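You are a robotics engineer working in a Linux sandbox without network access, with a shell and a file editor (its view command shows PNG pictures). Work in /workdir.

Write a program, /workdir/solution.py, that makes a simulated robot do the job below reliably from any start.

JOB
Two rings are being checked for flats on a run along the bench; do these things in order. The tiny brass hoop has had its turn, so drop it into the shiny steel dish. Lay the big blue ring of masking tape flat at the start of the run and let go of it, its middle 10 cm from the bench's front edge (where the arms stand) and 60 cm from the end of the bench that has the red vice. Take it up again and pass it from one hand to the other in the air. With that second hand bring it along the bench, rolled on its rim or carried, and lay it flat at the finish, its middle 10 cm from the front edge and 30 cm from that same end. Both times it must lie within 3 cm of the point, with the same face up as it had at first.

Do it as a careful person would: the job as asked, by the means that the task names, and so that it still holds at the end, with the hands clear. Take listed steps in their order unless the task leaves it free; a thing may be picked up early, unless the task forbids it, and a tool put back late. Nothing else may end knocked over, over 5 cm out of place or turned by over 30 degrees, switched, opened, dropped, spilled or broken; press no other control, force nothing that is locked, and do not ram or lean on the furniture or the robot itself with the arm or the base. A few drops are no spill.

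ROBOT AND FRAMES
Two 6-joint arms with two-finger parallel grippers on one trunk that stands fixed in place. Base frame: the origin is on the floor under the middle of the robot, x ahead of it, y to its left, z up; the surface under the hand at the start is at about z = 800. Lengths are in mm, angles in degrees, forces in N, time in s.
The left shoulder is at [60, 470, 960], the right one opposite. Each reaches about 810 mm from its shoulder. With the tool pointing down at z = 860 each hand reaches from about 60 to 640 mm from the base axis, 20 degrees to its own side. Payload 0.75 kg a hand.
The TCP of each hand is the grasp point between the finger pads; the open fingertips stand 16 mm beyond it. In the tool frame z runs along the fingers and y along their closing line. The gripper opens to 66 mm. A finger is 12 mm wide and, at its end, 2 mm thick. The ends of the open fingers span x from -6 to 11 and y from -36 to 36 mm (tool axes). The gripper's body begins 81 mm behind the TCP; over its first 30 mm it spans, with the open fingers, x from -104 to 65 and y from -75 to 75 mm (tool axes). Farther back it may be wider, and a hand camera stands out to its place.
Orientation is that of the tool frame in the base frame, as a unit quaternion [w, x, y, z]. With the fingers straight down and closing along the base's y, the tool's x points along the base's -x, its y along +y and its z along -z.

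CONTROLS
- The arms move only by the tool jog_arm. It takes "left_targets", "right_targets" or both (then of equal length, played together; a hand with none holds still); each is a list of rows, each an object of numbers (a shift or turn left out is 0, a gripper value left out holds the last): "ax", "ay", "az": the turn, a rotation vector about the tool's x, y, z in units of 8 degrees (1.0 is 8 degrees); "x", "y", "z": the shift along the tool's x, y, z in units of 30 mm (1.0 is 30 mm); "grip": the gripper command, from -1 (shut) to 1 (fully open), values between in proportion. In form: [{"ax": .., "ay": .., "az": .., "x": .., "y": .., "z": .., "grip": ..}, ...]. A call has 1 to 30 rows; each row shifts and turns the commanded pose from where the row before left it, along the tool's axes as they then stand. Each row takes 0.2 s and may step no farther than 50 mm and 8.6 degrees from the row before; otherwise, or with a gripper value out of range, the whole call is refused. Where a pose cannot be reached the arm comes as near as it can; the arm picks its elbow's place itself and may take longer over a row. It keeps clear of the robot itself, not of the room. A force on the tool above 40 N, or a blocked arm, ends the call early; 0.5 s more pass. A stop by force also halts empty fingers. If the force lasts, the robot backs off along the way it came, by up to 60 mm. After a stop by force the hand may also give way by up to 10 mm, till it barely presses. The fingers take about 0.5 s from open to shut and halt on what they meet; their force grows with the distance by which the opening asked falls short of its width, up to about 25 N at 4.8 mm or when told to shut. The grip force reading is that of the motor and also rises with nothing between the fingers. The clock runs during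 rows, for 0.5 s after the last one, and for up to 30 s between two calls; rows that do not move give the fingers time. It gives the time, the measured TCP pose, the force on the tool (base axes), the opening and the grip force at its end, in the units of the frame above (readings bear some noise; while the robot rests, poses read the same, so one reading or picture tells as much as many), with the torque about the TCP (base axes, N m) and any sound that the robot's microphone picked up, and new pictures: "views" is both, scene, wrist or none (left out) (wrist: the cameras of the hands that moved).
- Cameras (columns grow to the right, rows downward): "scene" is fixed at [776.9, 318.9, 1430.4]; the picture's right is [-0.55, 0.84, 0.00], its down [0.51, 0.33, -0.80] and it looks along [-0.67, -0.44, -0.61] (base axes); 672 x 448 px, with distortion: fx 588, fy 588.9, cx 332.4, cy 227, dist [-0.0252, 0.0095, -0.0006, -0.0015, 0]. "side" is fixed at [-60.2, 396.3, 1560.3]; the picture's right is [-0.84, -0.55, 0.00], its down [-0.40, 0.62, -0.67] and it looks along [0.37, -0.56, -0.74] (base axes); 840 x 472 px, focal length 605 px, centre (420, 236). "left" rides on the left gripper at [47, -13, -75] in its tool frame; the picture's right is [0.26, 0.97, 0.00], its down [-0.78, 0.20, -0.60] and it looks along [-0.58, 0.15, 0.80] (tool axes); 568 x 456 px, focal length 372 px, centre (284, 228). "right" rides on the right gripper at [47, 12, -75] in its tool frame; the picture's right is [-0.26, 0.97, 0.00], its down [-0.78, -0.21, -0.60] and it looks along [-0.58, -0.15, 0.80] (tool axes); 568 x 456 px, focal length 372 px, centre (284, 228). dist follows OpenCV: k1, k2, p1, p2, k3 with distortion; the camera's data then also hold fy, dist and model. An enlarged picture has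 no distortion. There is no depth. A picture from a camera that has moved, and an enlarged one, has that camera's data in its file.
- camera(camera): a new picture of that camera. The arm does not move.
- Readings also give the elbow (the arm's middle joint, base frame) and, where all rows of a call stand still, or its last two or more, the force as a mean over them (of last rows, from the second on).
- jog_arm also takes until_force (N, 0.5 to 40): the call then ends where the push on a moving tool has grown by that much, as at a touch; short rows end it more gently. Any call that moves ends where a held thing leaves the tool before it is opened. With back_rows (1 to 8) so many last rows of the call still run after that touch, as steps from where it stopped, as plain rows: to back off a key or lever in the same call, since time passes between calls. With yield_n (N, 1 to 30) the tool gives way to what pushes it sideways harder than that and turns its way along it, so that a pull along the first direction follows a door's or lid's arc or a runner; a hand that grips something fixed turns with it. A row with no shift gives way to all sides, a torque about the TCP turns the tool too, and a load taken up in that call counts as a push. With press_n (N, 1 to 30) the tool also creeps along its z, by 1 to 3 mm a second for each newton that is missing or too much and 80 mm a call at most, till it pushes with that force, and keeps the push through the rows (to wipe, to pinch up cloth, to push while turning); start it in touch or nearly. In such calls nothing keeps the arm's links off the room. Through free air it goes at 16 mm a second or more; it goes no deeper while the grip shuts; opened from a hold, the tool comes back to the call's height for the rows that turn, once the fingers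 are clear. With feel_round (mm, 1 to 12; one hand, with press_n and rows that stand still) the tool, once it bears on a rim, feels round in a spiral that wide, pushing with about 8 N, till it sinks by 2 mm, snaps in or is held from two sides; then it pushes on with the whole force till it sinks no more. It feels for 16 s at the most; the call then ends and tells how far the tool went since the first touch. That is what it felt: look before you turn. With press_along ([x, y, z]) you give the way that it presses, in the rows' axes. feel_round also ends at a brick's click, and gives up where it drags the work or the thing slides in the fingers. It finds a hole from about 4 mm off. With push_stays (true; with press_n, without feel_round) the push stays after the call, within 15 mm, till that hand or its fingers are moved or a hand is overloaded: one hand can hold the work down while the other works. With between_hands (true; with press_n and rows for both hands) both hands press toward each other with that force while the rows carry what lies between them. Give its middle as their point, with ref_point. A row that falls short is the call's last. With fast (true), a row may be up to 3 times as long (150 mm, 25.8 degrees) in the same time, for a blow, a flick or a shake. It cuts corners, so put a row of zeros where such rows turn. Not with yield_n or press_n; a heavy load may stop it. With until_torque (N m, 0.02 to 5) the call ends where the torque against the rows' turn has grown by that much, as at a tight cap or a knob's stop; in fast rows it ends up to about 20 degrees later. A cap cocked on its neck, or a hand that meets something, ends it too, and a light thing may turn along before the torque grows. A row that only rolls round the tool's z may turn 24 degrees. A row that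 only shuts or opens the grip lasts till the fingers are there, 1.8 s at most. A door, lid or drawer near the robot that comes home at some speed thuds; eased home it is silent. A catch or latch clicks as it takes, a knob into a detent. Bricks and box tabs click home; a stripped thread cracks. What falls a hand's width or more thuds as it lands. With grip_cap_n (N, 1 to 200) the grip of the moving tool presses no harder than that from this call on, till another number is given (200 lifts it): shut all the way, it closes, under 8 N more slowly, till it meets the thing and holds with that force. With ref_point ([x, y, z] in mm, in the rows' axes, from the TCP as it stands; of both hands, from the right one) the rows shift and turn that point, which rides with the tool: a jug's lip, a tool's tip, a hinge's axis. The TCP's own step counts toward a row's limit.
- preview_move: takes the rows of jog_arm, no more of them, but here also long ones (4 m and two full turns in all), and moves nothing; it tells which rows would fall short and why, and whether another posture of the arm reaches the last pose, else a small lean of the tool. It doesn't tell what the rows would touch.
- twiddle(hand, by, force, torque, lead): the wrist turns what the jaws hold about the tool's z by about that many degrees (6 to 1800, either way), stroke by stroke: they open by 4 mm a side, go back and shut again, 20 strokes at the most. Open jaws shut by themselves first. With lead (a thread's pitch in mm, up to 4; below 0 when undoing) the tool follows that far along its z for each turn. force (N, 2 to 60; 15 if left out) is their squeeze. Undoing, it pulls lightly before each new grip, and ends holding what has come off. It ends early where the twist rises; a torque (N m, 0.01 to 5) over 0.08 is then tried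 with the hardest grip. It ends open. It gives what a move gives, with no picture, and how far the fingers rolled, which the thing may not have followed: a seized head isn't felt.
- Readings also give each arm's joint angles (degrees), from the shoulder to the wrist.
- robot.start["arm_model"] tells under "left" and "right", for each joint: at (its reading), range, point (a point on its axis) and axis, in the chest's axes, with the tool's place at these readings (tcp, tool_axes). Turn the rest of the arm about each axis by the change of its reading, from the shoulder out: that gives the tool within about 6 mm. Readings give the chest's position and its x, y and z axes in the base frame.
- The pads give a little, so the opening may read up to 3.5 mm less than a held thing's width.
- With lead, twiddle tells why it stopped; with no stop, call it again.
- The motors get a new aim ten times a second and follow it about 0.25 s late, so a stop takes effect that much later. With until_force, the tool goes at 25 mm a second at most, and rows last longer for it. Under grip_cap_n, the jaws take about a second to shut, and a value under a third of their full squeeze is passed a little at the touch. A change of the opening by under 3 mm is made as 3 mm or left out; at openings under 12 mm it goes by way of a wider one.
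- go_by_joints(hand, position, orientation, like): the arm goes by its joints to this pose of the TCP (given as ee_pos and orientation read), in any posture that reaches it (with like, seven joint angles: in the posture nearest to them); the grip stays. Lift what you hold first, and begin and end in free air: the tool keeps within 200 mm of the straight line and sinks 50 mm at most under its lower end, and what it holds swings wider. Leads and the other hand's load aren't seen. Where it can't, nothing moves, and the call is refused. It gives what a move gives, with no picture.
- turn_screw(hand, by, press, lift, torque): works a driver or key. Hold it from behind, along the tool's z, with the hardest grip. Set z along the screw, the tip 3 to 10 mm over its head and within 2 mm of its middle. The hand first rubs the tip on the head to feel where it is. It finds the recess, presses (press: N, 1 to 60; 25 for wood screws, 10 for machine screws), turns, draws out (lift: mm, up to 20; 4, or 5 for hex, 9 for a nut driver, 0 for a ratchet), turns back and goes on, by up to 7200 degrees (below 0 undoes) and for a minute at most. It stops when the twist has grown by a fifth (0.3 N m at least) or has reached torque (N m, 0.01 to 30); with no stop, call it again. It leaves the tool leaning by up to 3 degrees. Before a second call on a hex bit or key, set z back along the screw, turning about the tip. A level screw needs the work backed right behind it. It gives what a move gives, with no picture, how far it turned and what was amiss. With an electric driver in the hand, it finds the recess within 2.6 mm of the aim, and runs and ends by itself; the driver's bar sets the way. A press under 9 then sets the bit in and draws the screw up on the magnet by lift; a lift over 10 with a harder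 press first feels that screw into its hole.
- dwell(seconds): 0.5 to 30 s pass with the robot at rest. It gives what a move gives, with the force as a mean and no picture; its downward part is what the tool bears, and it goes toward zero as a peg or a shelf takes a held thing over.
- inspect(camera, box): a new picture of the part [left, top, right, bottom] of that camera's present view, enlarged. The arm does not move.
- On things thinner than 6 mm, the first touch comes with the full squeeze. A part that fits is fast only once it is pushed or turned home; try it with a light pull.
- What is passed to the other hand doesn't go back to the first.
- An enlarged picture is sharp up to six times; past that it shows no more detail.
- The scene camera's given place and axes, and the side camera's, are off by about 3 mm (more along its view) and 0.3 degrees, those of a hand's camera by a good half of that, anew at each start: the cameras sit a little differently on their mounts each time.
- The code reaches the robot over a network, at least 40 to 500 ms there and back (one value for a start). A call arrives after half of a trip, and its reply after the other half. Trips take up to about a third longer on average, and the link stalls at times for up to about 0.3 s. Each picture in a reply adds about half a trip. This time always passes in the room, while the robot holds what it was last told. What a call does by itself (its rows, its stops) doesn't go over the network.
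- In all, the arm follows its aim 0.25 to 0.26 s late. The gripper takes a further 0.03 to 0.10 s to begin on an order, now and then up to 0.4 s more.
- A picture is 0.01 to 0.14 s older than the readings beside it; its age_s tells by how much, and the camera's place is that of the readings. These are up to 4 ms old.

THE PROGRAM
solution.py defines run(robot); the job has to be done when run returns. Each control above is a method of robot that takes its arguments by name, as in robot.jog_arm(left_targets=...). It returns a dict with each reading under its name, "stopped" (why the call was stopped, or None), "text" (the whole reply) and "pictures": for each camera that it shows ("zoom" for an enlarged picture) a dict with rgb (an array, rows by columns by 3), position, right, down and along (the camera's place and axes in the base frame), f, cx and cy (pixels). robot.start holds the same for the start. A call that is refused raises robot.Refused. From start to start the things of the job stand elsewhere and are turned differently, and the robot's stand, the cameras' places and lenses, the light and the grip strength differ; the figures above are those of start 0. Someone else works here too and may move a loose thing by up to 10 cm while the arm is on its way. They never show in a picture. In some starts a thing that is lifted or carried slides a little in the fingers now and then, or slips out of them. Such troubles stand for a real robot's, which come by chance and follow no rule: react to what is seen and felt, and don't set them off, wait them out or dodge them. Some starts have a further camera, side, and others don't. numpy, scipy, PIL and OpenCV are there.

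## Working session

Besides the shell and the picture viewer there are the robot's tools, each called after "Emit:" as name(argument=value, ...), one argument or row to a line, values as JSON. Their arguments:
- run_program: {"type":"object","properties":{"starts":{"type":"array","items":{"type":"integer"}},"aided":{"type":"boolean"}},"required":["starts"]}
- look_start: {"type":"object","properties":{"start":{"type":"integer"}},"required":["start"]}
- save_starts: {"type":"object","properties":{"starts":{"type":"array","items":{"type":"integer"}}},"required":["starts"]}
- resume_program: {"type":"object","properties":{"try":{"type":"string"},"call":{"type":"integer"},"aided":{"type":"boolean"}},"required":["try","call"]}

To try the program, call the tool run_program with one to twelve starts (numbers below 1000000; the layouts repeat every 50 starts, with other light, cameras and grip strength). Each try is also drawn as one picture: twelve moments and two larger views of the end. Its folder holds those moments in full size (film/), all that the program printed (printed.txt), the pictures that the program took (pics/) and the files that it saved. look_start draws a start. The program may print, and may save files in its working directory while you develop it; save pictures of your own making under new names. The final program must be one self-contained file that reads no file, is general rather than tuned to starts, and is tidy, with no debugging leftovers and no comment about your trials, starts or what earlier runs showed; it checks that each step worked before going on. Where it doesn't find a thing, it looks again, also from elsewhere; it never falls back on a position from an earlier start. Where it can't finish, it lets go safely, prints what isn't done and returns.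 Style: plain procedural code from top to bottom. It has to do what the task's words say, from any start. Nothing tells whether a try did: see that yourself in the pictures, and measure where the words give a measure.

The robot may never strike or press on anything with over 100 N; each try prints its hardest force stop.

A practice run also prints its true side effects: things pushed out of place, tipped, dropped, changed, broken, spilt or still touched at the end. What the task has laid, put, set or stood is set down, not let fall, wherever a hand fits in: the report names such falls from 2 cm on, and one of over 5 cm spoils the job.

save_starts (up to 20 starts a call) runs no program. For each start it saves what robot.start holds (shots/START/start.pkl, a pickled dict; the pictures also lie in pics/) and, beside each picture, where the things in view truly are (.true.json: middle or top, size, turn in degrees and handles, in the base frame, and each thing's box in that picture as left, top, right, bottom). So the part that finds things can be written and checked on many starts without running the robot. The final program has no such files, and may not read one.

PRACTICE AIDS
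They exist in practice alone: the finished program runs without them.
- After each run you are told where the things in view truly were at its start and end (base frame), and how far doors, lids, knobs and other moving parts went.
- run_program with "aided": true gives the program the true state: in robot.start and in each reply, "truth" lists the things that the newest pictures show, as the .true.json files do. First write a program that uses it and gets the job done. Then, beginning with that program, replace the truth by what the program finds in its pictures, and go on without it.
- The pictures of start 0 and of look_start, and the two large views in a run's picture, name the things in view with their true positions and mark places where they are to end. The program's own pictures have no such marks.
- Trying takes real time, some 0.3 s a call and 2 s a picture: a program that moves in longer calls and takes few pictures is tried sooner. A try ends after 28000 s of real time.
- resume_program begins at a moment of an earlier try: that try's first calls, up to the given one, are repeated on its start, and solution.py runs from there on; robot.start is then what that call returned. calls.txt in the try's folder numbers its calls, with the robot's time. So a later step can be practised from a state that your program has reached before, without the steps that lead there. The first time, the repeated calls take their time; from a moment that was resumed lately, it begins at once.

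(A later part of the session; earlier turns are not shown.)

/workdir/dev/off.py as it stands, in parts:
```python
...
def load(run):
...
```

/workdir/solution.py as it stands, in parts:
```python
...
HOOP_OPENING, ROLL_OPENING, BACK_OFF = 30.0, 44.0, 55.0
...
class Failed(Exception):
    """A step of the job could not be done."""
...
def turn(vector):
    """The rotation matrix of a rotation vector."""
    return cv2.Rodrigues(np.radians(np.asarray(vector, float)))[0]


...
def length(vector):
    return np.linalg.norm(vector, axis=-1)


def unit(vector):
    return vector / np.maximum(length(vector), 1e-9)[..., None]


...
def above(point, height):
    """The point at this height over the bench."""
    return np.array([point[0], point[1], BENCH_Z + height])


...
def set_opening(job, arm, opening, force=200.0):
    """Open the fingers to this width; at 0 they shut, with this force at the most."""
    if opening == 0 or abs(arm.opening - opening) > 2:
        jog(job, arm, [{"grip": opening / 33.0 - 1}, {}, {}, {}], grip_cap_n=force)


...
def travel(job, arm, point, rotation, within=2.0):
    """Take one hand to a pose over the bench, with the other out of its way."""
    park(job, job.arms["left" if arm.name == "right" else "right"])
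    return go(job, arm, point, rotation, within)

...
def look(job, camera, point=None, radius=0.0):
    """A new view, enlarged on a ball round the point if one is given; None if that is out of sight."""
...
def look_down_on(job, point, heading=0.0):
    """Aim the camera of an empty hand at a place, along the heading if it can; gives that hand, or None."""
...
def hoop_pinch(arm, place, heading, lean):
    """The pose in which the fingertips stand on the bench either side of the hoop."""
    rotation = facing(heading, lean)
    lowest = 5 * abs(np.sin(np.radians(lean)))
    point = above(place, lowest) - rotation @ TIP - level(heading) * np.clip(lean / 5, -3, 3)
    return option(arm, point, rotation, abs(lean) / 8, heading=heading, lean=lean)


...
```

```bash
cd /workdir && cat src/60_plan.py
```

```text
# ---------------------------------------------------------------- choosing poses

def on_bench(job, from_front, from_end):
    return job.corner + np.multiply.outer(from_front, job.inward) + np.multiply.outer(from_end, job.along)


def apart(points, place):
    """The level distance between places."""
    return length((points - place)[..., :2])


def free_spot(job, point, size, others):
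    """The clear place nearest to the point for a thing of this radius; others are (place, distance) to keep."""
    spots = above(point, 0) + (np.arange(0.0, 200.0)[:, None, None] * level(np.arange(0, 360, 5))).reshape(-1, 3)
    depth = (spots - job.corner) @ job.inward
    free = (depth > size + 10) & (depth < CLEAR_DEPTH + 20 - size)
    for place, distance in others:
        free &= apart(spots, place) >= distance
    return spots[np.argmax(free)]


def crowding(job, point, rotation, opening, carrying):
    """How near the hand comes to the bench and to things: 0 if it is well clear, infinite if it touches."""
    fingers = [TIP + [edge * (5 + 0.2 * back), side * (opening / 2 + outer * (2 + 0.42 * back)), -back]
               for back in range(0, 80, 8) for edge in (-1, 1) for side in (-1, 1) for outer in (0, 1)]
    body = [(x, y, -81) for x in (-25, 35) for y in range(-75, 76, 25)]
    body += [(x, y, z) for x, z in ((-104, -94), (-70, -81), (65, -75)) for y in (-30, 0, 30)]
    points = point + np.r_[fingers, body] @ rotation.T
    height = points[:, 2] - BENCH_Z
    gaps = [height[len(fingers):] - 5,
            np.maximum(points[:, 0] - PLATFORM_X, height - 35),
            np.maximum(CLEAR_DEPTH + 25 - (points - job.corner) @ job.inward, height - 25)]
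    walls = {"dish": (DISH_RADIUS - 6, DISH_RADIUS + 1, DISH_HEIGHT), "roll": (ROLL_INNER, ROLL_OUTER, ROLL_HEIGHT)}
    for name, (inner, outer, top) in walls.items():
        if name in job.places and name != carrying:
            radius = apart(points, job.places[name])
            gaps.append(np.max([inner - radius, radius - outer, height - top], axis=0))
    gap = np.concatenate(gaps).min()
    return np.inf if gap < 2 else 4 * max(1 - gap / 20, 0) ** 2


def strain(arm, point, rotation):
    """How near a pose is to the arm's limits: 0 if it is easy, infinite if it is beyond them.

    A nearly straight elbow costs much, as the joints' friction then reads as a force that stops the arm.
    """
    outward = point - arm.points[1]
    azimuth = np.degrees(np.arctan2(outward[1], outward[0]))
    near = np.array([-arm.sign * azimuth, 25, 90, 0, 60, arm.sign * (heading_of(arm, rotation) - azimuth)])
    joints = readings_for(arm, point, rotation, near)
    if joints is None:
        return np.inf
    elbow, wrist = joints[2], joints[4]
    spare = min((joints - arm.limits[:, 0]).min() - 6, (arm.limits[:, 1] - joints).min() - 6, elbow - 30, wrist - 14)
    return np.inf if spare < 0 else max(1 - spare / 30, 0) ** 2 + max(52 - elbow, 0) ** 2 / 70


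def option(arm, point, rotation, cost, **more):
    """A pose to choose from, with the pose from which the hand comes to it."""
    return SimpleNamespace(**{"arm": arm, "point": point, "rotation": rotation, "cost": cost,
                              "before": point - BACK_OFF * rotation[:, 2], **more})


def choose(job, options, opening, carrying=None, sequel=lambda chosen: 0.0):
    """The option of least cost in all, with that of its sequel; None if none is possible."""
    for each in options:
        each.cost += crowding(job, each.point, each.rotation, opening, carrying)
    best = None
    for each in sorted(options, key=lambda each: each.cost):
        limit = best.cost if best else np.inf
        if each.cost >= limit:
            break
        each.cost += max(strain(each.arm, point, each.rotation) for point in (each.point, each.before))
        if each.cost < limit:
            each.cost += sequel(each)
        if each.cost < limit:
            best = each
    return best


def twist(arm, heading):
    """A small cost for turning a hand away from where it looks now."""
    return abs(heading_of(arm, facing(heading)) - heading_of(arm, hand_pose(arm)[1])) / 400


# ---------------------------------------------------------------- looking for things

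def look_down_on(job, point, heading=0.0):
    """Aim the camera of an empty hand at a place, along the heading if it can; gives that hand, or None."""
    options = []
    for arm in job.arms.values():
        camera = job.first_views[arm.name]
        for turned in range(-90, 91, 15):
            for lean in (20, 0):
                rotation = facing(heading + turned, lean)
                place = above(point, 0) - rotation @ (camera.origin + 230 * camera.axes[2])
                cost = abs(turned) / 200 - lean / 100 + 0.3 * arm.parked
                options.append(option(arm, place, rotation, cost, before=place))
    chosen = choose(job, [each for each in options if not (job.held and job.held.arm is each.arm)], 66.0)
    if chosen is None:
        return None
    travel(job, chosen.arm, chosen.point, chosen.rotation, 20.0)
    set_opening(job, chosen.arm, 66.0)
    return chosen.arm


def seek(job, name):
    """Find a thing: near where it was last seen, then with the arms aside, then with the hands' cameras."""
    last = job.places.get(name)
    if last is not None and find(job, name, glance(job, last, 160), last, 120):
        return
    for arm in job.arms.values():
        park(job, arm)
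    middle = on_bench(job, 130.0, 480.0)
    views = [view for camera in job.camera_errors for view in survey(job, camera)]
    spots = [on_bench(job, depth, distance) for distance in range(180, 850, 110) for depth in (60.0, 190.0)]
    for spot in sorted(spots, key=lambda spot: apart(spot, middle if last is None else last)):
        if find(job, name, views, middle, 400, 0.7):
            return
        arm = look_down_on(job, spot)
        if arm:
            views.append(look(job, arm.name))
    if not find(job, name, views, middle, 400):
        raise Failed(f"the {name} is nowhere to be seen")


def come_to(job, chosen, name):
    """Bring a hand to where its way in to a thing begins; False if the thing is no longer where it was."""
    planned = job.places[name]
    travel(job, chosen.arm, chosen.before, chosen.rotation)
    seek(job, name)
    if apart(job.places[name], planned) > 7:
        return False
    return is_at(chosen.arm, chosen.before) or travel(job, chosen.arm, chosen.before, chosen.rotation)


def hand_views(job, arm, poses):
    """Views from a hand at poses given as (x, y, height, heading, lean) for the left one."""
    views = []
    for x, y, height, heading, lean in poses:
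        travel(job, arm, above((x, y * arm.sign), height), facing(heading * arm.sign, lean), 30.0)
        views.append(look(job, arm.name))
    return views


def calibrate(job):
    """Bring both arms and the cameras into one frame; gives the views that this took.

    A fixed camera that agrees with no other view is not used from then on.
    """
    for arm in job.arms.values():
        park(job, arm)
    tiles = [survey(job, camera) for camera in job.camera_errors]
    sheets = [join(job, views) for views in tiles if views]
    for sheet in sheets[1:]:
        register(job, sheet, sheets[:1])
    seen = [view for views in tiles for view in views]
    wrist_nudges = [0.0, *(5 * sign * np.eye(12)[joint] for joint in (3, 4, 5) for sign in (1, -1))]
    for arm in job.arms.values():
        linked = 0
        for shift in (0, 70):
            views = hand_views(job, arm, [(x + shift, *rest) for x, *rest in CALIBRATION_POSES])
            measure_mount(arm, views)
            for view in views:
                linked += register(job, softened(view), sheets, [0.0] if linked else wrist_nudges)
            seen += views
            if linked >= 3:
                break
        if linked < 2:
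            raise Failed(f"the {arm.name} hand's camera does not recognise the bench")
    adjust(job, job.links, [*job.camera_errors, *SIDES], (0.4,))
    trusted = {view.camera for link in job.links for view in (link.view, link.sheet)}
    job.camera_errors = {camera: error for camera, error in job.camera_errors.items() if camera in trusted}
    return [view for view in seen if view.camera in trusted]


def get_bearings(job):
    """Calibrate, find the corner of the bench at the vice, and find the three things."""
    views = calibrate(job)
    side = vice_side(job, views)
    for arm in job.arms.values():
        if side is None:
            views += hand_views(job, arm, [(480, 420, 180, 0, 0), (460, 200, 180, 20, 0)])
            side = vice_side(job, views)
    if side is None:
        raise Failed("the red vice is nowhere to be seen")
    job.second, job.first = sorted(job.arms.values(), key=lambda arm: -side * arm.sign)
    for x, y in ((330, 360), (400, 460), (300, 260), (380, 600)):
        views += hand_views(job, job.second, [(x, y, 180, 90, 10)])
        steep = [view for view in views if view.camera in SIDES and camera_pose(job, view)[1][2, 2] < -0.87]
        front, end = find_edge(job, steep, 180), find_edge(job, views[-1:], 90 * side)
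        if front and end:
            break
    else:
        raise Failed("the edges of the bench are nowhere to be seen")
    job.inward, job.along = -front[1], np.cross(UP, front[1]) * side
    job.corner = front[0] + job.along * (job.along @ (end[0] - front[0]))
    job.start, job.finish = (on_bench(job, FROM_FRONT, distance) for distance in (START_FROM_END, FINISH_FROM_END))
    print('corner', job.corner, job.along, [a.error for a in job.arms.values()], [a.mount for a in job.arms.values()])
    for name in ("dish", "roll", "hoop"):
        if not find(job, name, views, on_bench(job, 130.0, 480.0), 400, 0.7):
            seek(job, name)
```

```bash
cd /workdir && cat src/70_job.py
```

```text
# ---------------------------------------------------------------- the hoop and the dish

def grips_hoop(arm):
    return HOOP_RADIUS < arm.opening < 2 * HOOP_RADIUS + 3


def hoop_pinch(arm, place, heading, lean):
    """The pose in which the fingertips stand on the bench either side of the hoop."""
    rotation = facing(heading, lean)
    lowest = 5 * abs(np.sin(np.radians(lean)))
    point = above(place, lowest) - rotation @ TIP - level(heading) * np.clip(lean / 5, -3, 3)
    return option(arm, point, rotation, abs(lean) / 8, heading=heading, lean=lean)


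def hoop_release(job, arm):
    """The best pose in which this hand lets the hoop go inside the dish, or None."""
    dish = job.places["dish"]
    outward = dish - arm.points[1]
    azimuth = np.degrees(np.arctan2(outward[1], outward[0]))
    options = []
    for turned in (0, -30, 30, -60, 60, -90, 90):
        for lean, short, height in ((0, 0, 6), (0, 12, 6), (12, 8, 7), (24, 8, 8), (35, 8, 9), (45, 14, 12)):
            rotation = turn(-lean * level(azimuth + 90)) @ facing(azimuth + turned)
            point = above(dish - short * level(azimuth), DISH_FLOOR + height) - rotation @ TIP
            cost = lean / 40 + short / 100 + abs(turned) / 400
            options.append(option(arm, point, rotation, cost, before=point + (OVER_DISH - DISH_FLOOR - height) * UP))
    return choose(job, options, 24.0)


def take_hoop(job):
    """Pinch the hoop off the bench; gives the hand that holds it, or None."""
    releases = {arm.name: hoop_release(job, arm) for arm in job.arms.values()}
    options = [hoop_pinch(arm, job.places["hoop"], heading, lean) for arm in job.arms.values()
               for heading in range(-180, 180, 15) for lean in (0, -12, -24, -35, 12, 24)]
    near_edge = (job.places["hoop"] - job.corner) @ job.inward < 25
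    for each in options:
        release = releases[each.arm.name]
        each.cost += (release.cost if release else 10) + abs(each.heading) / 300
        each.cost += 3 * near_edge * abs(each.rotation[:, 1] @ job.inward)
    pinch = choose(job, options, HOOP_OPENING)
    if pinch is None:
        raise Failed("the hoop lies where no hand can take it")
    arm = pinch.arm
    print('pinch', pinch.arm.name, pinch.heading, pinch.lean, pinch.cost)
    set_opening(job, arm, HOOP_OPENING)
    if not travel(job, arm, pinch.before, pinch.rotation):
        return None
    for height in (None, 5.0):
        if height and not close_in(job, arm, pinch.point + height * UP, pinch.rotation):
            break
        if not find(job, "hoop", [look(job, arm.name)], job.places["hoop"], 8, 0.2):
            break
        pinch = hoop_pinch(arm, job.places["hoop"], pinch.heading, pinch.lean)
    else:
        move(job, arm, pinch.point - 3 * UP, pinch.rotation, 4.0, free=False)
        print('touch', hand_pose(arm)[0] - pinch.point)
        set_opening(job, arm, 0.0, 18.0)
        print('opening', arm.opening)
        for _ in range(8):
            # Fingers that drag on the bench stop short of the hoop.
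            if arm.opening > 2 * HOOP_RADIUS + 1.5:
                ease(job, arm, 0.8)
                print('eased', arm.opening, hand_pose(arm)[0] - pinch.point)
        if grips_hoop(arm):
            job.held = SimpleNamespace(arm=arm, height=pinch.point[2] - BENCH_Z, centre=TIP)
            move(job, arm, pinch.point + OVER_DISH * UP, pinch.rotation, 12.0, free=False)
            if grips_hoop(arm):
                return arm
            job.held = None
        set_opening(job, arm, HOOP_OPENING)
    if hand_pose(arm)[0][2] < BENCH_Z + 45:
        back_off(job, arm)
    return None


def release_hoop(job, arm):
    """Carry the hoop to the dish and let it go low inside; True if it was let go there."""
    for _ in range(4):
        release = hoop_release(job, arm)
        if release is None or not grips_hoop(arm):
            break
        ready = come_to(job, release, "dish") and grips_hoop(arm)
        if ready and close_in(job, arm, release.point, release.rotation, 3.0):
            held = grips_hoop(arm)
            set_opening(job, arm, 24.0)
            job.held = None
            move(job, arm, release.before, release.rotation, 16.0, free=False)
            return held
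    here, now = hand_pose(arm)
    job.places["hoop"] = above(here, 0)
    if grips_hoop(arm):
        # Set it down where both hands reach it.
        others = [(job.places["dish"], DISH_RADIUS + 50), (job.places["roll"], ROLL_OUTER + 50)]
        job.places["hoop"] = free_spot(job, on_bench(job, 40.0, -job.corner @ job.along), 20.0, others)
        pinch = hoop_pinch(arm, job.places["hoop"], -45 * arm.sign, 0)
        travel(job, arm, pinch.before, pinch.rotation)
        close_in(job, arm, pinch.point + 3 * UP, pinch.rotation)
        set_opening(job, arm, HOOP_OPENING)
        back_off(job, arm)
    job.held = None
    return False


def hoop_in_dish(job):
    """Whether the hoop is seen in the dish, from one of several sides."""
    for heading in (0, 60, -60):
        look_down_on(job, job.places["dish"], heading)
        views = glance(job, job.places["dish"], 60)
        find(job, "dish", views, job.places["dish"], 120)
        if find(job, "hoop in dish", views, job.places["dish"], DISH_RADIUS - 6, 0.15):
            return True
    return False


def drop_hoop(job):
    for _ in range(8):
        arm = take_hoop(job)
        if arm:
            release_hoop(job, arm)
            if hoop_in_dish(job):
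                return
        seek(job, "hoop")
    raise Failed("the hoop does not stay in the fingers")


def shift_dish(job, place):
    """Draw the dish to a place, with shut fingers against the inside of its wall."""
    for _ in range(4):
        dish = job.places["dish"]
        if apart(dish, place) < 4:
            break
        pull = place - dish + unit(place - dish) * (DISH_RADIUS - 10)
        inside = above(dish, DISH_FLOOR + 7)
        options = [option(arm, inside - facing(heading) @ TIP, facing(heading), twist(arm, heading))
                   for arm in job.arms.values() for heading in range(-90, 91, 30)]
        chosen = choose(job, options, 0.0, sequel=lambda each: strain(each.arm, each.point + pull, each.rotation))
        if chosen is None:
            raise Failed("the dish is in the way and out of reach")
        arm = chosen.arm
        if come_to(job, chosen, "dish"):
            set_opening(job, arm, 0.0, 8.0)
            if close_in(job, arm, chosen.point, chosen.rotation):
                move(job, arm, chosen.point + pull, chosen.rotation, 6.0, free=False)
                move(job, arm, chosen.point + pull - 15 * unit(pull), chosen.rotation, 12.0, free=False)
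            back_off(job, arm)
            park(job, arm)
            seek(job, "dish")


def make_room(job, goal):
    """Shift the dish a little if it keeps the roll from the goal."""
    dish = job.places["dish"]
    if apart(roll_spot(job, goal), goal) > LEEWAY:
        if job.dish_home is None:
            job.dish_home = dish
        shift_dish(job, free_spot(job, dish, DISH_RADIUS, [(goal, ROLL_TO_DISH), (job.places["roll"], ROLL_TO_DISH)]))


# ---------------------------------------------------------------- the roll

def roll_pinch(arm, centre, axis, heading, lean, side):
    """The pose in which a hand pinches the roll's wall, with the roll's middle on this side of its y."""
    rotation = tipped(axis) @ facing(heading, lean)
    wall = centre + 3.5 * axis - side * (ROLL_OUTER + ROLL_INNER) / 2 * rotation[:, 1]
    point = wall - rotation @ PINCH
    hold = SimpleNamespace(arm=arm, height=(point - centre) @ axis + ROLL_HEIGHT / 2,
                           centre=rotation.T @ (centre - point), axis=rotation.T @ axis)
    return option(arm, point, rotation, 0.0, heading=heading, lean=lean, side=side, hold=hold)


def holding(hold, place, height, heading):
    """The hand's pose in which the held roll is flat, with its underside at this height over the place."""
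    rotation = facing(heading) @ tipped(-hold.axis).T
    return above(place, height + ROLL_HEIGHT / 2) - rotation @ hold.centre, rotation


def roll_landing(job, hold, place, heading):
    """The best pose in which to lay the held roll at the place, turning it little from this heading; or None."""
    options = []
    for turned in range(-180, 180, 15):
        point, rotation = holding(hold, place, 0.0, heading + turned)
        swing = heading_of(hold.arm, rotation) - heading_of(hold.arm, facing(heading))
        options.append(option(hold.arm, point, rotation, abs(swing) / 150,
                              before=point + CARRY_HEIGHT * UP, heading=heading + turned))
    return choose(job, options, ROLL_OPENING, "roll")


def roll_spot(job, goal):
    """The place nearest to the goal at which the roll is clear of the dish."""
    return free_spot(job, goal, ROLL_OUTER, [(job.places["dish"], ROLL_TO_DISH)])


def still_held(job):
    """Whether the roll is still in the hand; notes how it sits there, or where it was lost."""
    hold = job.held
    here, now = hand_pose(hold.arm)
    centre, axis = here + now @ hold.centre, now @ hold.axis
    job.places["roll"] = centre
    if hold.arm.opening < 8:
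        job.held = None
        return False
    fitted = fit_roll(job, glance(job, centre, 90), centre, axis)
    print('held', hold.arm.opening, None if fitted is None else (now.T @ (fitted[0] - centre), now.T @ np.degrees(np.cross(axis, fitted[1]))))
    if fitted:
        hold.centre, hold.axis = now.T @ (fitted[0] - here), now.T @ fitted[1]
    return True


def way_to(job, place, heading):
    """The places and heights by which the held roll gets to a place: round the dish, or else high over it."""
    here, dish = job.places["roll"], job.places["dish"]
    if apart(here, place) < 10:
        return [(place, CARRY_HEIGHT)]
    low = here[2] - ROLL_HEIGHT / 2 < BENCH_Z + CARRY_HEIGHT - 7
    ahead = job.along * np.sign((place - here) @ job.along)
    lanes = [dish + aside * job.inward for aside in (-126, 126, -118, 118, -111, 111)]
    detours = [[lane - reach * ahead, lane + reach * ahead] for lane in lanes for reach in (40, 70, 100, 125)
               if 40 < (lane - job.corner) @ job.inward < CLEAR_DEPTH - 15]
    for spare in (8, 0, -4):
        least = max(min(ROLL_TO_DISH + spare, apart(here, dish) - 2, apart(place, dish) - 2), ROLL_TO_DISH - 6)
        for stops in [[], *detours]:
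            clear = apart(np.linspace([here, *stops], [*stops, place], 30), dish).min() > least
            poses = [holding(job.held, stop, CARRY_HEIGHT, heading) for stop in stops]
            if clear and all(strain(job.held.arm, *pose) < 0.6 for pose in poses):
                print('way', here, *stops, place, spare)
                return [(stop, CARRY_HEIGHT) for stop in [here] * int(low) + [*stops, place]]
    print('way high', here, place)
    return [(here, OVER_DISH), (place, OVER_DISH), (place, CARRY_HEIGHT)]


def carry(job, place, heading):
    """Bring the held roll, flat, to the carrying height over the place; False if it is lost.

    The way is planned anew when the arm has been stopped or the roll has slid in the fingers.
    """
    for _ in range(6):
        for stop, height in way_to(job, place, heading):
            aim = holding(job.held, stop, height, heading)
            there = settle(job, job.held.arm, *aim, 3.0 if stop is place else 5.0, 18.0)
            if not still_held(job):
                return False
            if not there or length(holding(job.held, stop, height, heading)[0] - aim[0]) > 8:
                break
        else:
            return True
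    raise Failed(f"the roll cannot be carried to {np.round(place[:2])}")


def take_roll(job, arm, leans, sides, sequel):
    """Pinch the roll's wall and lift it, in a grip that suits the sequel; False if that did not work."""
    for _ in range(4):
        centre, axis = job.places["roll"], job.roll_axis
        options = [roll_pinch(arm, centre, axis, heading, lean, side)
                   for heading in range(-180, 180, 15) for lean in leans for side in sides]
        for each in options:
            each.cost += abs(each.lean - leans[0]) / 40 + twist(arm, each.heading)
        pinch = choose(job, options, ROLL_OPENING, "roll", sequel)
        if pinch is None:
            raise Failed(f"the roll lies where the {arm.name} hand cannot take it")
        print('take', arm.name, pinch.heading, pinch.lean, pinch.side, pinch.cost)
        if come_to(job, pinch, "roll"):
            break
    else:
        return False
    set_opening(job, arm, ROLL_OPENING)
    pinch = roll_pinch(arm, job.places["roll"], job.roll_axis, pinch.heading, pinch.lean, pinch.side)
    there = close_in(job, arm, pinch.point, pinch.rotation)
    seen = there and find(job, "roll", glance(job, centre, 90), centre, 40, 0.15)
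    if seen and apart(job.places["roll"], centre) < 10:
        set_opening(job, arm, 0.0)
        if arm.opening > 10:
            job.held = pinch.hold
            return carry(job, job.places["roll"], pinch.heading)
        set_opening(job, arm, ROLL_OPENING)
    back_off(job, arm)
    return False


def lay_roll(job, goal):
    """Carry the held roll to the goal, set it down and let go; False if it is lost on the way."""
    arm, place = job.held.arm, None
    for _ in range(3):
        find(job, "dish", glance(job, job.places["dish"], 160), job.places["dish"], 120)
        if place is not None and apart(place, job.places["dish"]) > ROLL_TO_DISH - 2:
            break
        place = roll_spot(job, goal)
        landing = roll_landing(job, job.held, place, heading_of(arm, hand_pose(arm)[1]))
        if landing is None:
            raise Failed(f"the {arm.name} hand cannot lay the roll at {np.round(place[:2])}")
        print('lay', place, landing.heading, landing.cost)
        if not carry(job, place, landing.heading):
            return False
    close_in(job, arm, *holding(job.held, place, 5.0, landing.heading))
    if not still_held(job):
        back_off(job, arm)
        return False
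    point, rotation = holding(job.held, place, 0.0, landing.heading)
    move(job, arm, point - 4 * UP, rotation, 4.0, free=False)
    print('down', hand_pose(arm)[0] - point)
    set_opening(job, arm, ROLL_OPENING)
    job.held = None
    back_off(job, arm)
    return True


def lies_at(job, goal):
    """Whether the roll was last seen flat on the bench, near enough to the goal."""
    print('lies', apart(job.places["roll"], goal), job.roll_axis)
    return job.roll_axis is UP and apart(job.places["roll"], goal) < LEEWAY + 7


def bring_roll(job, arm, goal):
    """Lay the roll at the goal with this hand, taking it up again as often as need be."""
    def sequel(pinch):
        landing = roll_landing(job, pinch.hold, roll_spot(job, goal), pinch.heading)
        return landing.cost if landing else np.inf

    for _ in range(8):
        if job.held is None:
            make_room(job, goal)
        laid = (job.held or take_roll(job, arm, (0, 18, -18, 35, -35), (1, -1), sequel)) and lay_roll(job, goal)
        seek(job, "roll")
        if laid and lies_at(job, goal):
            return
    raise Failed("the roll does not come to lie at its point")


def meeting(job, hold):
    """Where the held roll can best be passed on, nearest to the start: an option with the taker's pose."""
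    def sequel(plan):
        return strain(job.first, *holding(hold, plan.place, CARRY_HEIGHT, plan.heading + 180))

    taker, options = job.second, []
    for along in range(0, 181, 20):
        for inward in (0, -30, 30):
            place = job.start - along * job.along + inward * job.inward
            centre = above(place, CARRY_HEIGHT + ROLL_HEIGHT / 2)
            over_dish = max(ROLL_TO_DISH - apart(place, job.places["dish"]), 0)
            for turned in (0, -15, 15, -30, 30):
                each = roll_pinch(taker, centre, UP, 90 * taker.sign + turned, PASSING_LEAN, -taker.sign)
                each.place, each.cost = place, (along + abs(inward) + abs(turned)) / 200 + over_dish / 30
                options.append(each)
    return choose(job, options, ROLL_OPENING, "roll", sequel)


def hand_over(job):
    """Let the second hand take the held roll from the first, in the air; False if that did not work."""
    giver, taker = job.first, job.second
    plan = meeting(job, job.held)
    if plan is None:
        raise Failed("the hands cannot meet")
    print('meet', plan.place, plan.heading, plan.cost)
    if not carry(job, plan.place, plan.heading + 180):
        return False
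    set_opening(job, taker, ROLL_OPENING)
    go(job, taker, plan.before - 60 * plan.rotation[:, 2], plan.rotation, 20.0)
    for step in ("before", "point"):
        if not still_held(job):
            break
        here, now = hand_pose(giver)
        centre, axis = here + now @ job.held.centre, now @ job.held.axis
        pinch = roll_pinch(taker, centre, axis, plan.heading, PASSING_LEAN, plan.side)
        if not close_in(job, taker, getattr(pinch, step), pinch.rotation):
            break
    else:
        set_opening(job, taker, 0.0)
        print('taker', taker.opening, giver.opening)
        if taker.opening > 10:
            set_opening(job, giver, ROLL_OPENING)
            job.held = pinch.hold
            passed = taker.opening > 10
            back_off(job, giver)
            park(job, giver)
            return still_held(job) or passed
        set_opening(job, taker, ROLL_OPENING)
    back_off(job, taker)
    park(job, taker)
    return False


def pass_roll(job):
    """Take the roll up again with the first hand and pass it to the second."""
    def sequel(pinch):
        return abs(heading_of(job.first, pinch.rotation) - 90 * job.first.sign) / 100

    for _ in range(8):
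        if take_roll(job, job.first, (PASSING_LEAN,), (job.first.sign,), sequel) and hand_over(job):
            if job.held is None:
                seek(job, "roll")
            return
        if job.held:
            lay_roll(job, job.start)
        seek(job, "roll")
    raise Failed("the roll does not pass from hand to hand")


# ---------------------------------------------------------------- the whole job

def check_all(job):
    """Put back a dish that was shifted far, take the hands clear and see that all still holds."""
    if job.dish_home is not None and apart(job.places["dish"], job.dish_home) > 35:
        shift_dish(job, free_spot(job, job.dish_home, DISH_RADIUS, [(job.places["roll"], ROLL_TO_DISH)]))
    for _ in range(3):
        if not hoop_in_dish(job):
            seek(job, "hoop")
            drop_hoop(job)
        for arm in job.arms.values():
            park(job, arm)
        seek(job, "roll")
        if lies_at(job, job.finish):
            return
        bring_roll(job, job.second, job.finish)
    raise Failed("the roll does not stay at the finish")


def let_go(job):
    """Set down whatever is held, open the hands and take them clear."""
    for arm in job.arms.values():
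        with suppress(Failed, job.robot.Refused):
            if job.held and job.held.arm is arm:
                here, now = hand_pose(arm)
                place = here + now @ job.held.centre
                spot = free_spot(job, place, ROLL_OUTER, [(job.places["dish"], ROLL_TO_DISH)])
                here += spot - above(place, 0)
                move(job, arm, here, now, 12.0, free=False)
                move(job, arm, above(here, job.held.height), now, 12.0, free=False)
                job.held = None
            set_opening(job, arm, ROLL_OPENING)
    for arm in job.arms.values():
        with suppress(Failed, job.robot.Refused):
            if not arm.parked:
                back_off(job, arm)
            park(job, arm)


def make_job(robot):
    """All that is known of the robot and the things; the steps fill it in."""
    job = SimpleNamespace(robot=robot, arms={name: make_arm(robot.start, name) for name in SIDES},
                          links=[], places={}, held=None, dish_home=None)
    take_readings(job, robot.start)
    job.first_views = {camera: make_view(job, camera, picture) for camera, picture in robot.start["pictures"].items()}
    job.camera_errors = {camera: np.zeros(6) for camera in job.first_views if camera not in SIDES}
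    return job


def tick_off(to_do):
    print(f"Done: {to_do.pop(0)}.")


def run(robot):
    job = make_job(robot)
    to_do = ["dropping the hoop into the dish", "laying the roll at the start", "passing the roll from hand to hand",
             "laying the roll at the finish", "the last check"]
    try:
        get_bearings(job)
        drop_hoop(job)
        tick_off(to_do)
        bring_roll(job, job.first, job.start)
        tick_off(to_do)
        pass_roll(job)
        tick_off(to_do)
        bring_roll(job, job.second, job.finish)
        tick_off(to_do)
        check_all(job)
        tick_off(to_do)
    except Exception as trouble:
        print(f"Stopped because {trouble}. Not done: {'; '.join(to_do)}.")
    let_go(job)
```

```bash
cd /workdir && cat dev/build.sh dev/final.py dev/wrap.py dev/sub.py dev/off.py dev/inject.py dev/inject2.py; ls runs/020_start38 runs/021_start38 shots | head -80
```

```text
#!/bin/bash
cd /workdir; cat src/*.py dev/wrap.py > solution.py
if [ "$1" = noside ]; then sed -i 's/^_NOSIDE = False/_NOSIDE = True/' solution.py; fi
python -m py_compile solution.py
import glob,re
text=''.join(open(f).read().strip('\n')+'\n\n\n' for f in sorted(glob.glob('/workdir/src/*.py'))).rstrip('\n')+'\n'
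text=''.join(l for l in text.splitlines(True) if not re.match(r"\s*print\('",l))
open('/workdir/solution.py','w').write(text)
compile(text,'solution.py','exec')
for i,l in enumerate(text.split('\n'),1):
    if len(l)>120: print(i,len(l),l)
print(text.count('\n'),'lines;',re.findall(r'print\(.{12}',text))


# ---- development harness (not part of the final program)
import pickle as _pickle, time as _time, traceback as _tb, builtins as _b
_run = run
_W = [None]
def print(*a):
    with open('dbg.txt', 'a') as f:
        _b.print('%3d' % (len(_W[0].log) - 1), *[round(float(x), 2) if isinstance(x, (float, np.floating)) else x for x in a], file=f)
    if str(a[0]).startswith(('Stopped', '  [!]')): _b.print(len(_W[0].log) - 1, str(a)[:230])
class _Log:
    def __init__(s, robot):
        s._r = robot; s.start = robot.start; s.Refused = robot.Refused; s.log = [('start', {}, robot.start)]
    def __getattr__(s, name):
        def call(**kw):
            r = getattr(s._r, name)(**kw); s.log.append((name, kw, r))
            extra = [l for l in r['text'].split('\n') if not l.startswith(('left_', 'right_', 'chest', 'clock', 'stops so far', 'left joints', 'right joints', 'taken')) and 'times; it has' not in l]
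            if extra or r['stopped']: print('  [!]', r['stopped'], extra)
            return r
        return call
def run(robot):
    np.set_printoptions(precision=1, suppress=True, linewidth=200)
    w = _W[0] = _Log(robot); t = _time.process_time()
    try:
        _run(w)
    except Exception:
        _b.print(_tb.format_exc()[-900:])
    finally:
        for n, k, r in w.log:
            for p in (r.get('pictures') or {}).values(): p.pop('rgb', None)
        _pickle.dump(w.log, open('log.pkl', 'wb'))
        _b.print('cpu %.0f s' % (_time.process_time() - t))
_calibrate = calibrate
def calibrate(job):
    out = _calibrate(job)
    _pickle.dump((job.camera_errors, {h: a.error for h, a in job.arms.items()}, {h: a.mount for h, a in job.arms.items()}), open('cal.pkl', 'wb'))
    return out
_NOSIDE = False
_run2 = run
def run(robot):
    if _NOSIDE: robot.start['pictures'].pop('side', None)
    _run2(robot)
def sub(f,a,b):
    s=open(f).read(); assert s.count(a)==1,(f,s.count(a),a); open(f,'w').write(s.replace(a,b))
def between(f,a,b,new):
    s=open(f).read(); i=s.index(a); j=s.index(b,i) if b else len(s); open(f,'w').write(s[:i]+new+s[j:])
import glob, json, pickle, sys, time, os
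import cv2, numpy as np
np.set_printoptions(precision=1, suppress=True, linewidth=200)
for f in sorted(glob.glob('/workdir/src/*.py')): exec(compile(open(f).read(), f, 'exec'))
def load(run):
    log = pickle.load(open(run + '/log.pkl', 'rb'))
    files = sorted(glob.glob(run + '/pics/*.png'), key=lambda f: int(os.path.basename(f).split('_')[0]))
    first = [f for f in files if os.path.basename(f).startswith('000_')]; rest = [f for f in files if f not in first]
    rd = lambda f: cv2.imread(f)[..., ::-1].copy()
    for c, p in log[0][2]['pictures'].items(): p['rgb'] = rd(run + '/pics/000_%s.png' % c)
    for n, k, r in log[1:]:
        for c, p in (r.get('pictures') or {}).items():
            p['file'] = rest.pop(0); p['rgb'] = rd(p['file'])
    return log
def mkjob(start):
    job = SimpleNamespace(robot=None, arms={n: make_arm(start, n) for n in SIDES}, links=[])
    take_readings(job, start)
    job.camera_errors = {c: np.zeros(6) for c in start['pictures'] if c not in SIDES}
    job.first_views = {c: make_view(job, c, p) for c, p in start['pictures'].items()}
    return job
def views_of(job, log):
    out = []
    for i, (n, k, r) in enumerate(log):
        if i == 0: continue
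        if 'left_ee_pos' in r: take_readings(job, r)
        for c, p in (r.get('pictures') or {}).items():
            v = make_view(job, k.get('camera', c), p); v.file = p['file']; v.call = i; v.truth = r.get('truth'); out.append(v)
    return out
def truth_of(run):
    n = int(run.split('start')[-1].split('_')[0]) % 50; T = {}
    for f in glob.glob(f'/workdir/shots/{n}/pics/*.true.json'):
        for t in json.load(open(f))['things']: T[t['name']] = np.array(t.get('centre', t.get('top')))
    return T
def wr(f, im): cv2.imwrite(f, np.clip(np.nan_to_num(im), 0, 255).astype(np.uint8)[..., ::-1] if im.ndim == 3 else np.clip(np.nan_to_num(im), 0, 255).astype(np.uint8))
def cal(run, name='cal.pkl'):
    log = load(run); job = mkjob(log[0][2]); V = views_of(job, log); job.log = log
    ce, ae, *mo = pickle.load(open(run + '/' + name, 'rb'))
    job.camera_errors = {c: ce[c] for c in ce}
    for h in ae:
        job.arms[h].error[:] = ae[h]
        if mo: job.arms[h].mount = mo[0][h]
        else: measure_mount(job.arms[h], [v for v in V if v.camera == h][:4])
    return job, V, truth_of(run)
RUNS = ['/workdir/runs/004_start5'] + sorted(glob.glob('/workdir/runs/005_*'))

# ---- injected troubles, by the start's scene camera
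_drop, _release, _bring, _hand_over = drop_hoop, hoop_release, bring_roll, hand_over
_mode = [None]; _n = [0]
def hoop_release(job, arm):
    if _mode[0] == 'ferry' and job.held and _n[0] == 0:
        _n[0] = 1; print('INJECT ferry'); return None
    return _release(job, arm)
def drop_hoop(job):
    x = job.first_views['scene'].origin
    _mode[0] = 'ferry' if x[1] > 200 and x[0] > 700 else 'dish' if x[0] < 0 else 'fail'
    _drop(job)
    if _mode[0] == 'dish':
        print('INJECT dish')
        shift_dish(job, free_spot(job, job.start + 45 * job.inward + 20 * job.along * -1, DISH_RADIUS, [(job.places['roll'], ROLL_TO_DISH + 5)]))
        print('INJECT dish now', job.places['dish'])
def hand_over(job):
    if _mode[0] == 'fail':
        print('INJECT fail'); raise Failed('of a test')
    return _hand_over(job)

# ---- injected: the roll falls while over the dish
_way = way_to; _n = [0]
def way_to(job, place, heading):
    way = _way(job, place, heading)
    here, dish = job.places["roll"], job.places["dish"]
    if _n[0] == 0 and job.held.arm is job.second and apart(here, place) > 100:
        _n[0] = 1
        d = 75 if dish[0] < 360 else 45 if dish[1] > 0 else 15
        stop = dish + d * unit(above(here, 0) - dish)
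        arm = job.held.arm
        settle(job, arm, *holding(job.held, here, OVER_DISH, heading), 5.0)
        settle(job, arm, *holding(job.held, stop, OVER_DISH, heading), 5.0)
        print('INJECT drop', d, stop)
        set_opening(job, arm, 40.0)
        settle(job, arm, *holding(job.held, stop, OVER_DISH + 25, heading), 5.0)
        set_opening(job, arm, 0.0)
        return [(stop, OVER_DISH + 25)]
    return way
runs/020_start38:
calls.txt
film.png
printed.txt
solution.py

runs/021_start38:
cal.pkl
calls.txt
dbg.txt
film.png
log.pkl
printed.txt
solution.py

shots:
0
1
10
11
12
13
14
15
16
17
18
19
2
3
4
5
6
7
8
9
```

```bash
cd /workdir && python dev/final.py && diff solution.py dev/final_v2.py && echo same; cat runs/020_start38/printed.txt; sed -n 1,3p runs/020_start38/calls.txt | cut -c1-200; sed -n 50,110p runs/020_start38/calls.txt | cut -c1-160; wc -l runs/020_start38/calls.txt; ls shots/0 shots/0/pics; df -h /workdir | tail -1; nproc
```

```text
1374 lines; ['print(f"Done: {to_', 'print(f"Stopped be']
same
Stopped because the hoop does not stay in the fingers. Not done: dropping the hoop into the dish; laying the roll at the start; passing the roll from hand to hand; laying the roll at the finish; the last check.
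1 6.6 s jog_arm
2 8.0 s jog_arm
3 12.4 s jog_arm
50 157.9 s jog_arm
51 159.3 s jog_arm
52 160.6 s jog_arm
53 160.7 s inspect
54 163.1 s jog_arm
55 163.2 s inspect
56 163.3 s inspect
57 163.3 s inspect
58 166.4 s jog_arm
59 166.5 s inspect
60 169.1 s jog_arm
61 170.5 s jog_arm
62 170.5 s inspect
63 172.5 s jog_arm
64 175.7 s jog_arm
65 178.4 s jog_arm
66 182.1 s jog_arm
67 182.2 s inspect
68 182.3 s inspect
69 182.4 s inspect
70 184.9 s jog_arm
71 187.9 s jog_arm
72 189.7 s jog_arm
73 189.8 s inspect
74 189.9 s inspect
75 190.0 s inspect
76 193.0 s jog_arm
77 193.1 s inspect
78 193.1 s inspect
79 193.2 s inspect
80 196.5 s jog_arm
81 196.6 s inspect
82 196.7 s inspect
83 196.8 s inspect
84 197.0 s inspect
85 197.1 s inspect
86 197.2 s inspect
87 204.0 s jog_arm
88 205.9 s jog_arm
89 206.0 s inspect
90 206.1 s inspect
91 206.2 s inspect
92 206.3 s inspect
93 206.4 s inspect
94 206.5 s inspect
95 206.6 s inspect
96 206.7 s inspect
97 206.8 s inspect
98 206.9 s inspect
99 207.0 s inspect
100 207.1 s inspect
101 216.9 s jog_arm
102 219.3 s jog_arm
103 219.4 s inspect
104 225.3 s jog_arm
105 225.3 s inspect
106 235.6 s jog_arm
107 237.0 s jog_arm
108 243.6 s jog_arm
109 245.1 s jog_arm
110 245.2 s inspect
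176 runs/020_start38/calls.txt
shots/0:
pics
start.pkl

shots/0/pics:
000_left.json
000_left.png
000_left.true.json
000_right.json
000_right.png
000_right.true.json
000_scene.json
000_scene.png
000_scene.true.json
000_side.json
000_side.png
000_side.true.json
/dev/vda        252G  1.8G   80G   3% /
2
```

View /workdir/runs/020_start38/film.png

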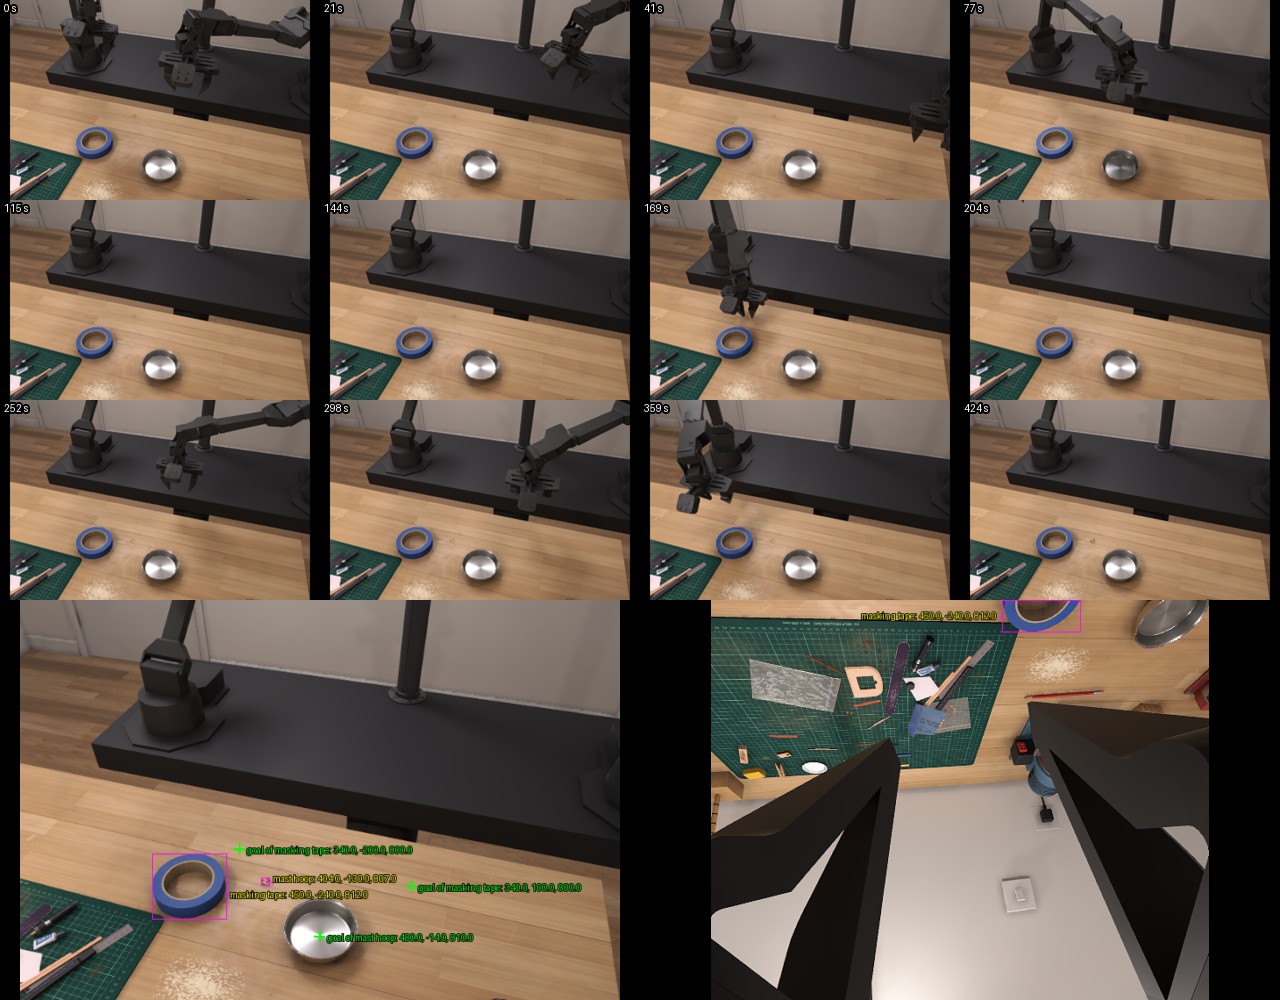

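Emit:
save_starts(
  starts=[38],
)

```text
shots/38: start.pkl, pics/000_scene.true.json, pics/000_right.true.json, pics/000_left.true.json, pics/000_side.true.json
```

```bash
cd /workdir && cat > dev/mkresume.py <<'EOF'
"""append a wrapper that makes a resumed try look like a start: python dev/mkresume.py START"""
import pickle, sys
s = pickle.load(open(f'/workdir/shots/{sys.argv[1]}/start.pkl', 'rb'))
keep = {k: s[k] for k in ('arm_model', 'left_ee_pos', 'right_ee_pos', 'left_orientation', 'right_orientation', 'left_joint angles', 'right_joint angles')}
open('/workdir/solution.py', 'a').write(f'''

_S = {keep!r}
_CAMS = {list(s['pictures'])!r}
_run3 = run
def run(robot):
    for h in ('left', 'right'):
        robot.go_by_joints(hand=h, position=_S[h + '_ee_pos'], orientation=_S[h + '_orientation'], like=_S[h + '_joint angles'])
    start = dict(robot.dwell(seconds=0.5)); start['arm_model'] = _S['arm_model']
    start['pictures'] = {{c: robot.camera(camera=c)['pictures'][c] for c in _CAMS}}
    class R:
        Refused = robot.Refused
        def __getattr__(s, n): return getattr(robot, n)
    r = R(); r.start = start
    _run3(r)
''')
EOF
cat > dev/inject3.py <<'EOF'

# ---- injected: only gather pictures round a place
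_seek = seek
def seek(job, name):
    if name != 'hoop': return _seek(job, name)
def drop_hoop(job):
    p = above((404, -130), 0)
    for heading in (0, 60, -60):
        arm = look_down_on(job, p, heading)
        look(job, arm.name); look(job, arm.name, p, 30)
    for heading in (0, 45, 90, -45):
        pinch = hoop_pinch(arm, p, heading, 0)
        set_opening(job, arm, HOOP_OPENING)
        travel(job, arm, pinch.before, pinch.rotation)
        look(job, arm.name)
    raise Failed('of a test')
EOF
dev/build.sh && cat dev/inject3.py >> solution.py && python dev/mkresume.py 38 && python -m py_compile solution.py && tail -16 solution.py | cut -c1-300
```

```text
    raise Failed('of a test')


_S = {'arm_model': {'left': {'at': [56.84, 43.69, 0.0, 31.44, 0.0, 105.83, 56.77], 'range': [[-175.0, 175.0], [-104.0, 70.0], [0.0, 0.0], [2.0, 178.0], [-175.0, 175.0], [-105.0, 126.0], [-175.0, 175.0]], 'point': [[60.0, 470.0, -48.0], [60.0, 470.0, 0.0], [60.0, 470.0, 0.0], [196.9, 260.5, 175.8], [
_CAMS = ['scene', 'right', 'left', 'side']
_run3 = run
def run(robot):
    for h in ('left', 'right'):
        robot.go_by_joints(hand=h, position=_S[h + '_ee_pos'], orientation=_S[h + '_orientation'], like=_S[h + '_joint angles'])
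    start = dict(robot.dwell(seconds=0.5)); start['arm_model'] = _S['arm_model']
    start['pictures'] = {c: robot.camera(camera=c)['pictures'][c] for c in _CAMS}
    class R:
        Refused = robot.Refused
        def __getattr__(s, n): return getattr(robot, n)
    r = R(); r.start = start
    _run3(r)
```

Emit:
resume_program(
  try="020_start38",
  call=72,
  aided=true,
)

```text
start 38: the program crashed; ended at 190 s after 1 calls; force stops 0; side effects: none; picture: runs/023_start38/film.png
truly, at the start (base frame, mm): mast hoop middle [287.0, -167.0, 801.0], turned -12.0 degrees; parts dish top [480.0, -14.0, 810.0], turned -111.0 degrees; masking tape middle [450.0, -240.0, 812.0], turned -90.0 degrees; bench front strip top [370.0, -550.0, 800.0], turned -90.0 degrees; steel parts dish middle [480.0, -14.0, 815.0], turned -111.0 degrees; vice knob middle [546.0, 240.0, 830.0], turned to 0.0 degrees (shut 0.0, open 2160.0); pin vice middle [571.0, -409.0, 810.0], turned -22.0 degrees; glue tube cap middle [586.0, -379.0, 810.0], turned -141.0 degrees; marker cap middle [605.0, -324.0, 807.0], turned 156.0 degrees; vice jaw middle [613.0, 240.0, 844.0], slid to 0.0 (shut 0.0, open 18.0); steel rule middle [611.0, -330.0, 803.0], turned 151.0 degrees; glue tube middle [598.0, -394.0, 807.0], turned -141.0 degrees; pencil middle [675.0, -100.0, 804.0], turned -86.0 degrees; flat marker middle [657.0, -347.0, 807.0], turned 156.0 degrees; lime strip middle [656.0, -368.0, 804.0], turned 151.0 degrees; black bottle cap middle [639.0, -425.0, 807.0], turned -90.0 degrees
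truly, at the end (base frame, mm): mast hoop middle [404.0, -130.0, 807.0], turned -45.0 degrees; parts dish top [480.0, -14.0, 810.0], turned -111.0 degrees; masking tape middle [450.0, -240.0, 812.0], turned -90.0 degrees; bench front strip top [370.0, -550.0, 800.0], turned -90.0 degrees; steel parts dish middle [480.0, -14.0, 815.0], turned -111.0 degrees; pencil middle [675.0, -100.0, 804.0], turned -86.0 degrees; vice knob middle [546.0, 240.0, 830.0], turned to 0.0 degrees (shut 0.0, open 2160.0); vice jaw middle [613.0, 240.0, 844.0], slid to 0.0 (shut 0.0, open 18.0); marker cap middle [605.0, -324.0, 807.0], turned 156.0 degrees; steel rule middle [611.0, -330.0, 803.0], turned 151.0 degrees; glue tube cap middle [586.0, -379.0, 810.0], turned -141.0 degrees; sanding disc middle [800.0, -70.0, 885.0], turned to 0.0 degrees (shut 0.0, open 360.0); pin vice middle [571.0, -409.0, 810.0], turned -22.0 degrees; sanding block middle [770.0, 130.0, 815.0], turned -10.0 degrees; flat marker middle [657.0, -347.0, 807.0], turned 156.0 degrees; glue tube middle [598.0, -394.0, 807.0], turned -141.0 degrees
truly, parts that move: vice knob turns from 0 (shut) to 2160 (open) degrees: 0 at the start, 0 to 0 on the way, 0 at the end; vice jaw slides from 0 (shut) to 18 (open) mm: 0 at the start, 0 to 0 on the way, 0 at the end; sanding disc turns from 0 (shut) to 360 (open) degrees: 0 at the start, 0 to 0 on the way, 0 at the end; sander switch turns from -12 (shut) to 12 (open) degrees: -12 at the start, -12 to -12 on the way, -12 at the end
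Traceback (most recent call last):
  File "solution.py", line 1454, in run
    robot.go_by_joints(hand=h, position=_S[h + '_ee_pos'], orientation=_S[h + '_orientation'], like=_S[h + '_joint angles'])
    ~~~~~~~~~~~~~~~~~~^^^^^^^^^^^^^^^^^^^^^^^^^^^^^^^^^^^^^^^^^^^^^^^^^^^^^^^^^^^^^^^^^^^^^^^^^^^^^^^^^^^^^^^^^^^^^^^^^^^^^^
Refused: it found no way there; nothing moved
```

```bash
cd /workdir && cat > dev/mkresume.py <<'EOF'
"""append a wrapper that makes a resumed try look like a start: python dev/mkresume.py START"""
import pickle, sys
s = pickle.load(open(f'/workdir/shots/{sys.argv[1]}/start.pkl', 'rb'))
open('/workdir/solution.py', 'a').write(f'''

_MODEL = {s['arm_model']!r}
_CAMS = {list(s['pictures'])!r}
_run3, _make_job = run, make_job
_AIM = {{}}
def make_job(robot):
    job = _make_job(robot)
    for h, a in job.arms.items(): a.aim = _AIM[h]
    return job
def run(robot):
    now = robot.dwell(seconds=0.5)
    for h in ('left', 'right'):
        p = np.array(now[h + '_ee_pos']) + [0, 0, 10]; w, *v = now[h + '_orientation']
        robot.go_by_joints(hand=h, position=p.tolist(), orientation=now[h + '_orientation'], like=now[h + '_joint angles'])
        _AIM[h] = (p, turn(unit(np.array(v)) * 2 * np.degrees(np.arctan2(length(v), w))))
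    start = dict(robot.dwell(seconds=0.5)); start['arm_model'] = _MODEL
    start['pictures'] = {{c: robot.camera(camera=c)['pictures'][c] for c in _CAMS}}
    class R:
        Refused = robot.Refused
        def __getattr__(s, n): return getattr(robot, n)
    r = R(); r.start = start
    _run3(r)
''')
EOF
dev/build.sh && cat dev/inject3.py >> solution.py && python dev/mkresume.py 38 && python -m py_compile solution.py
```

```text
(no output)
```

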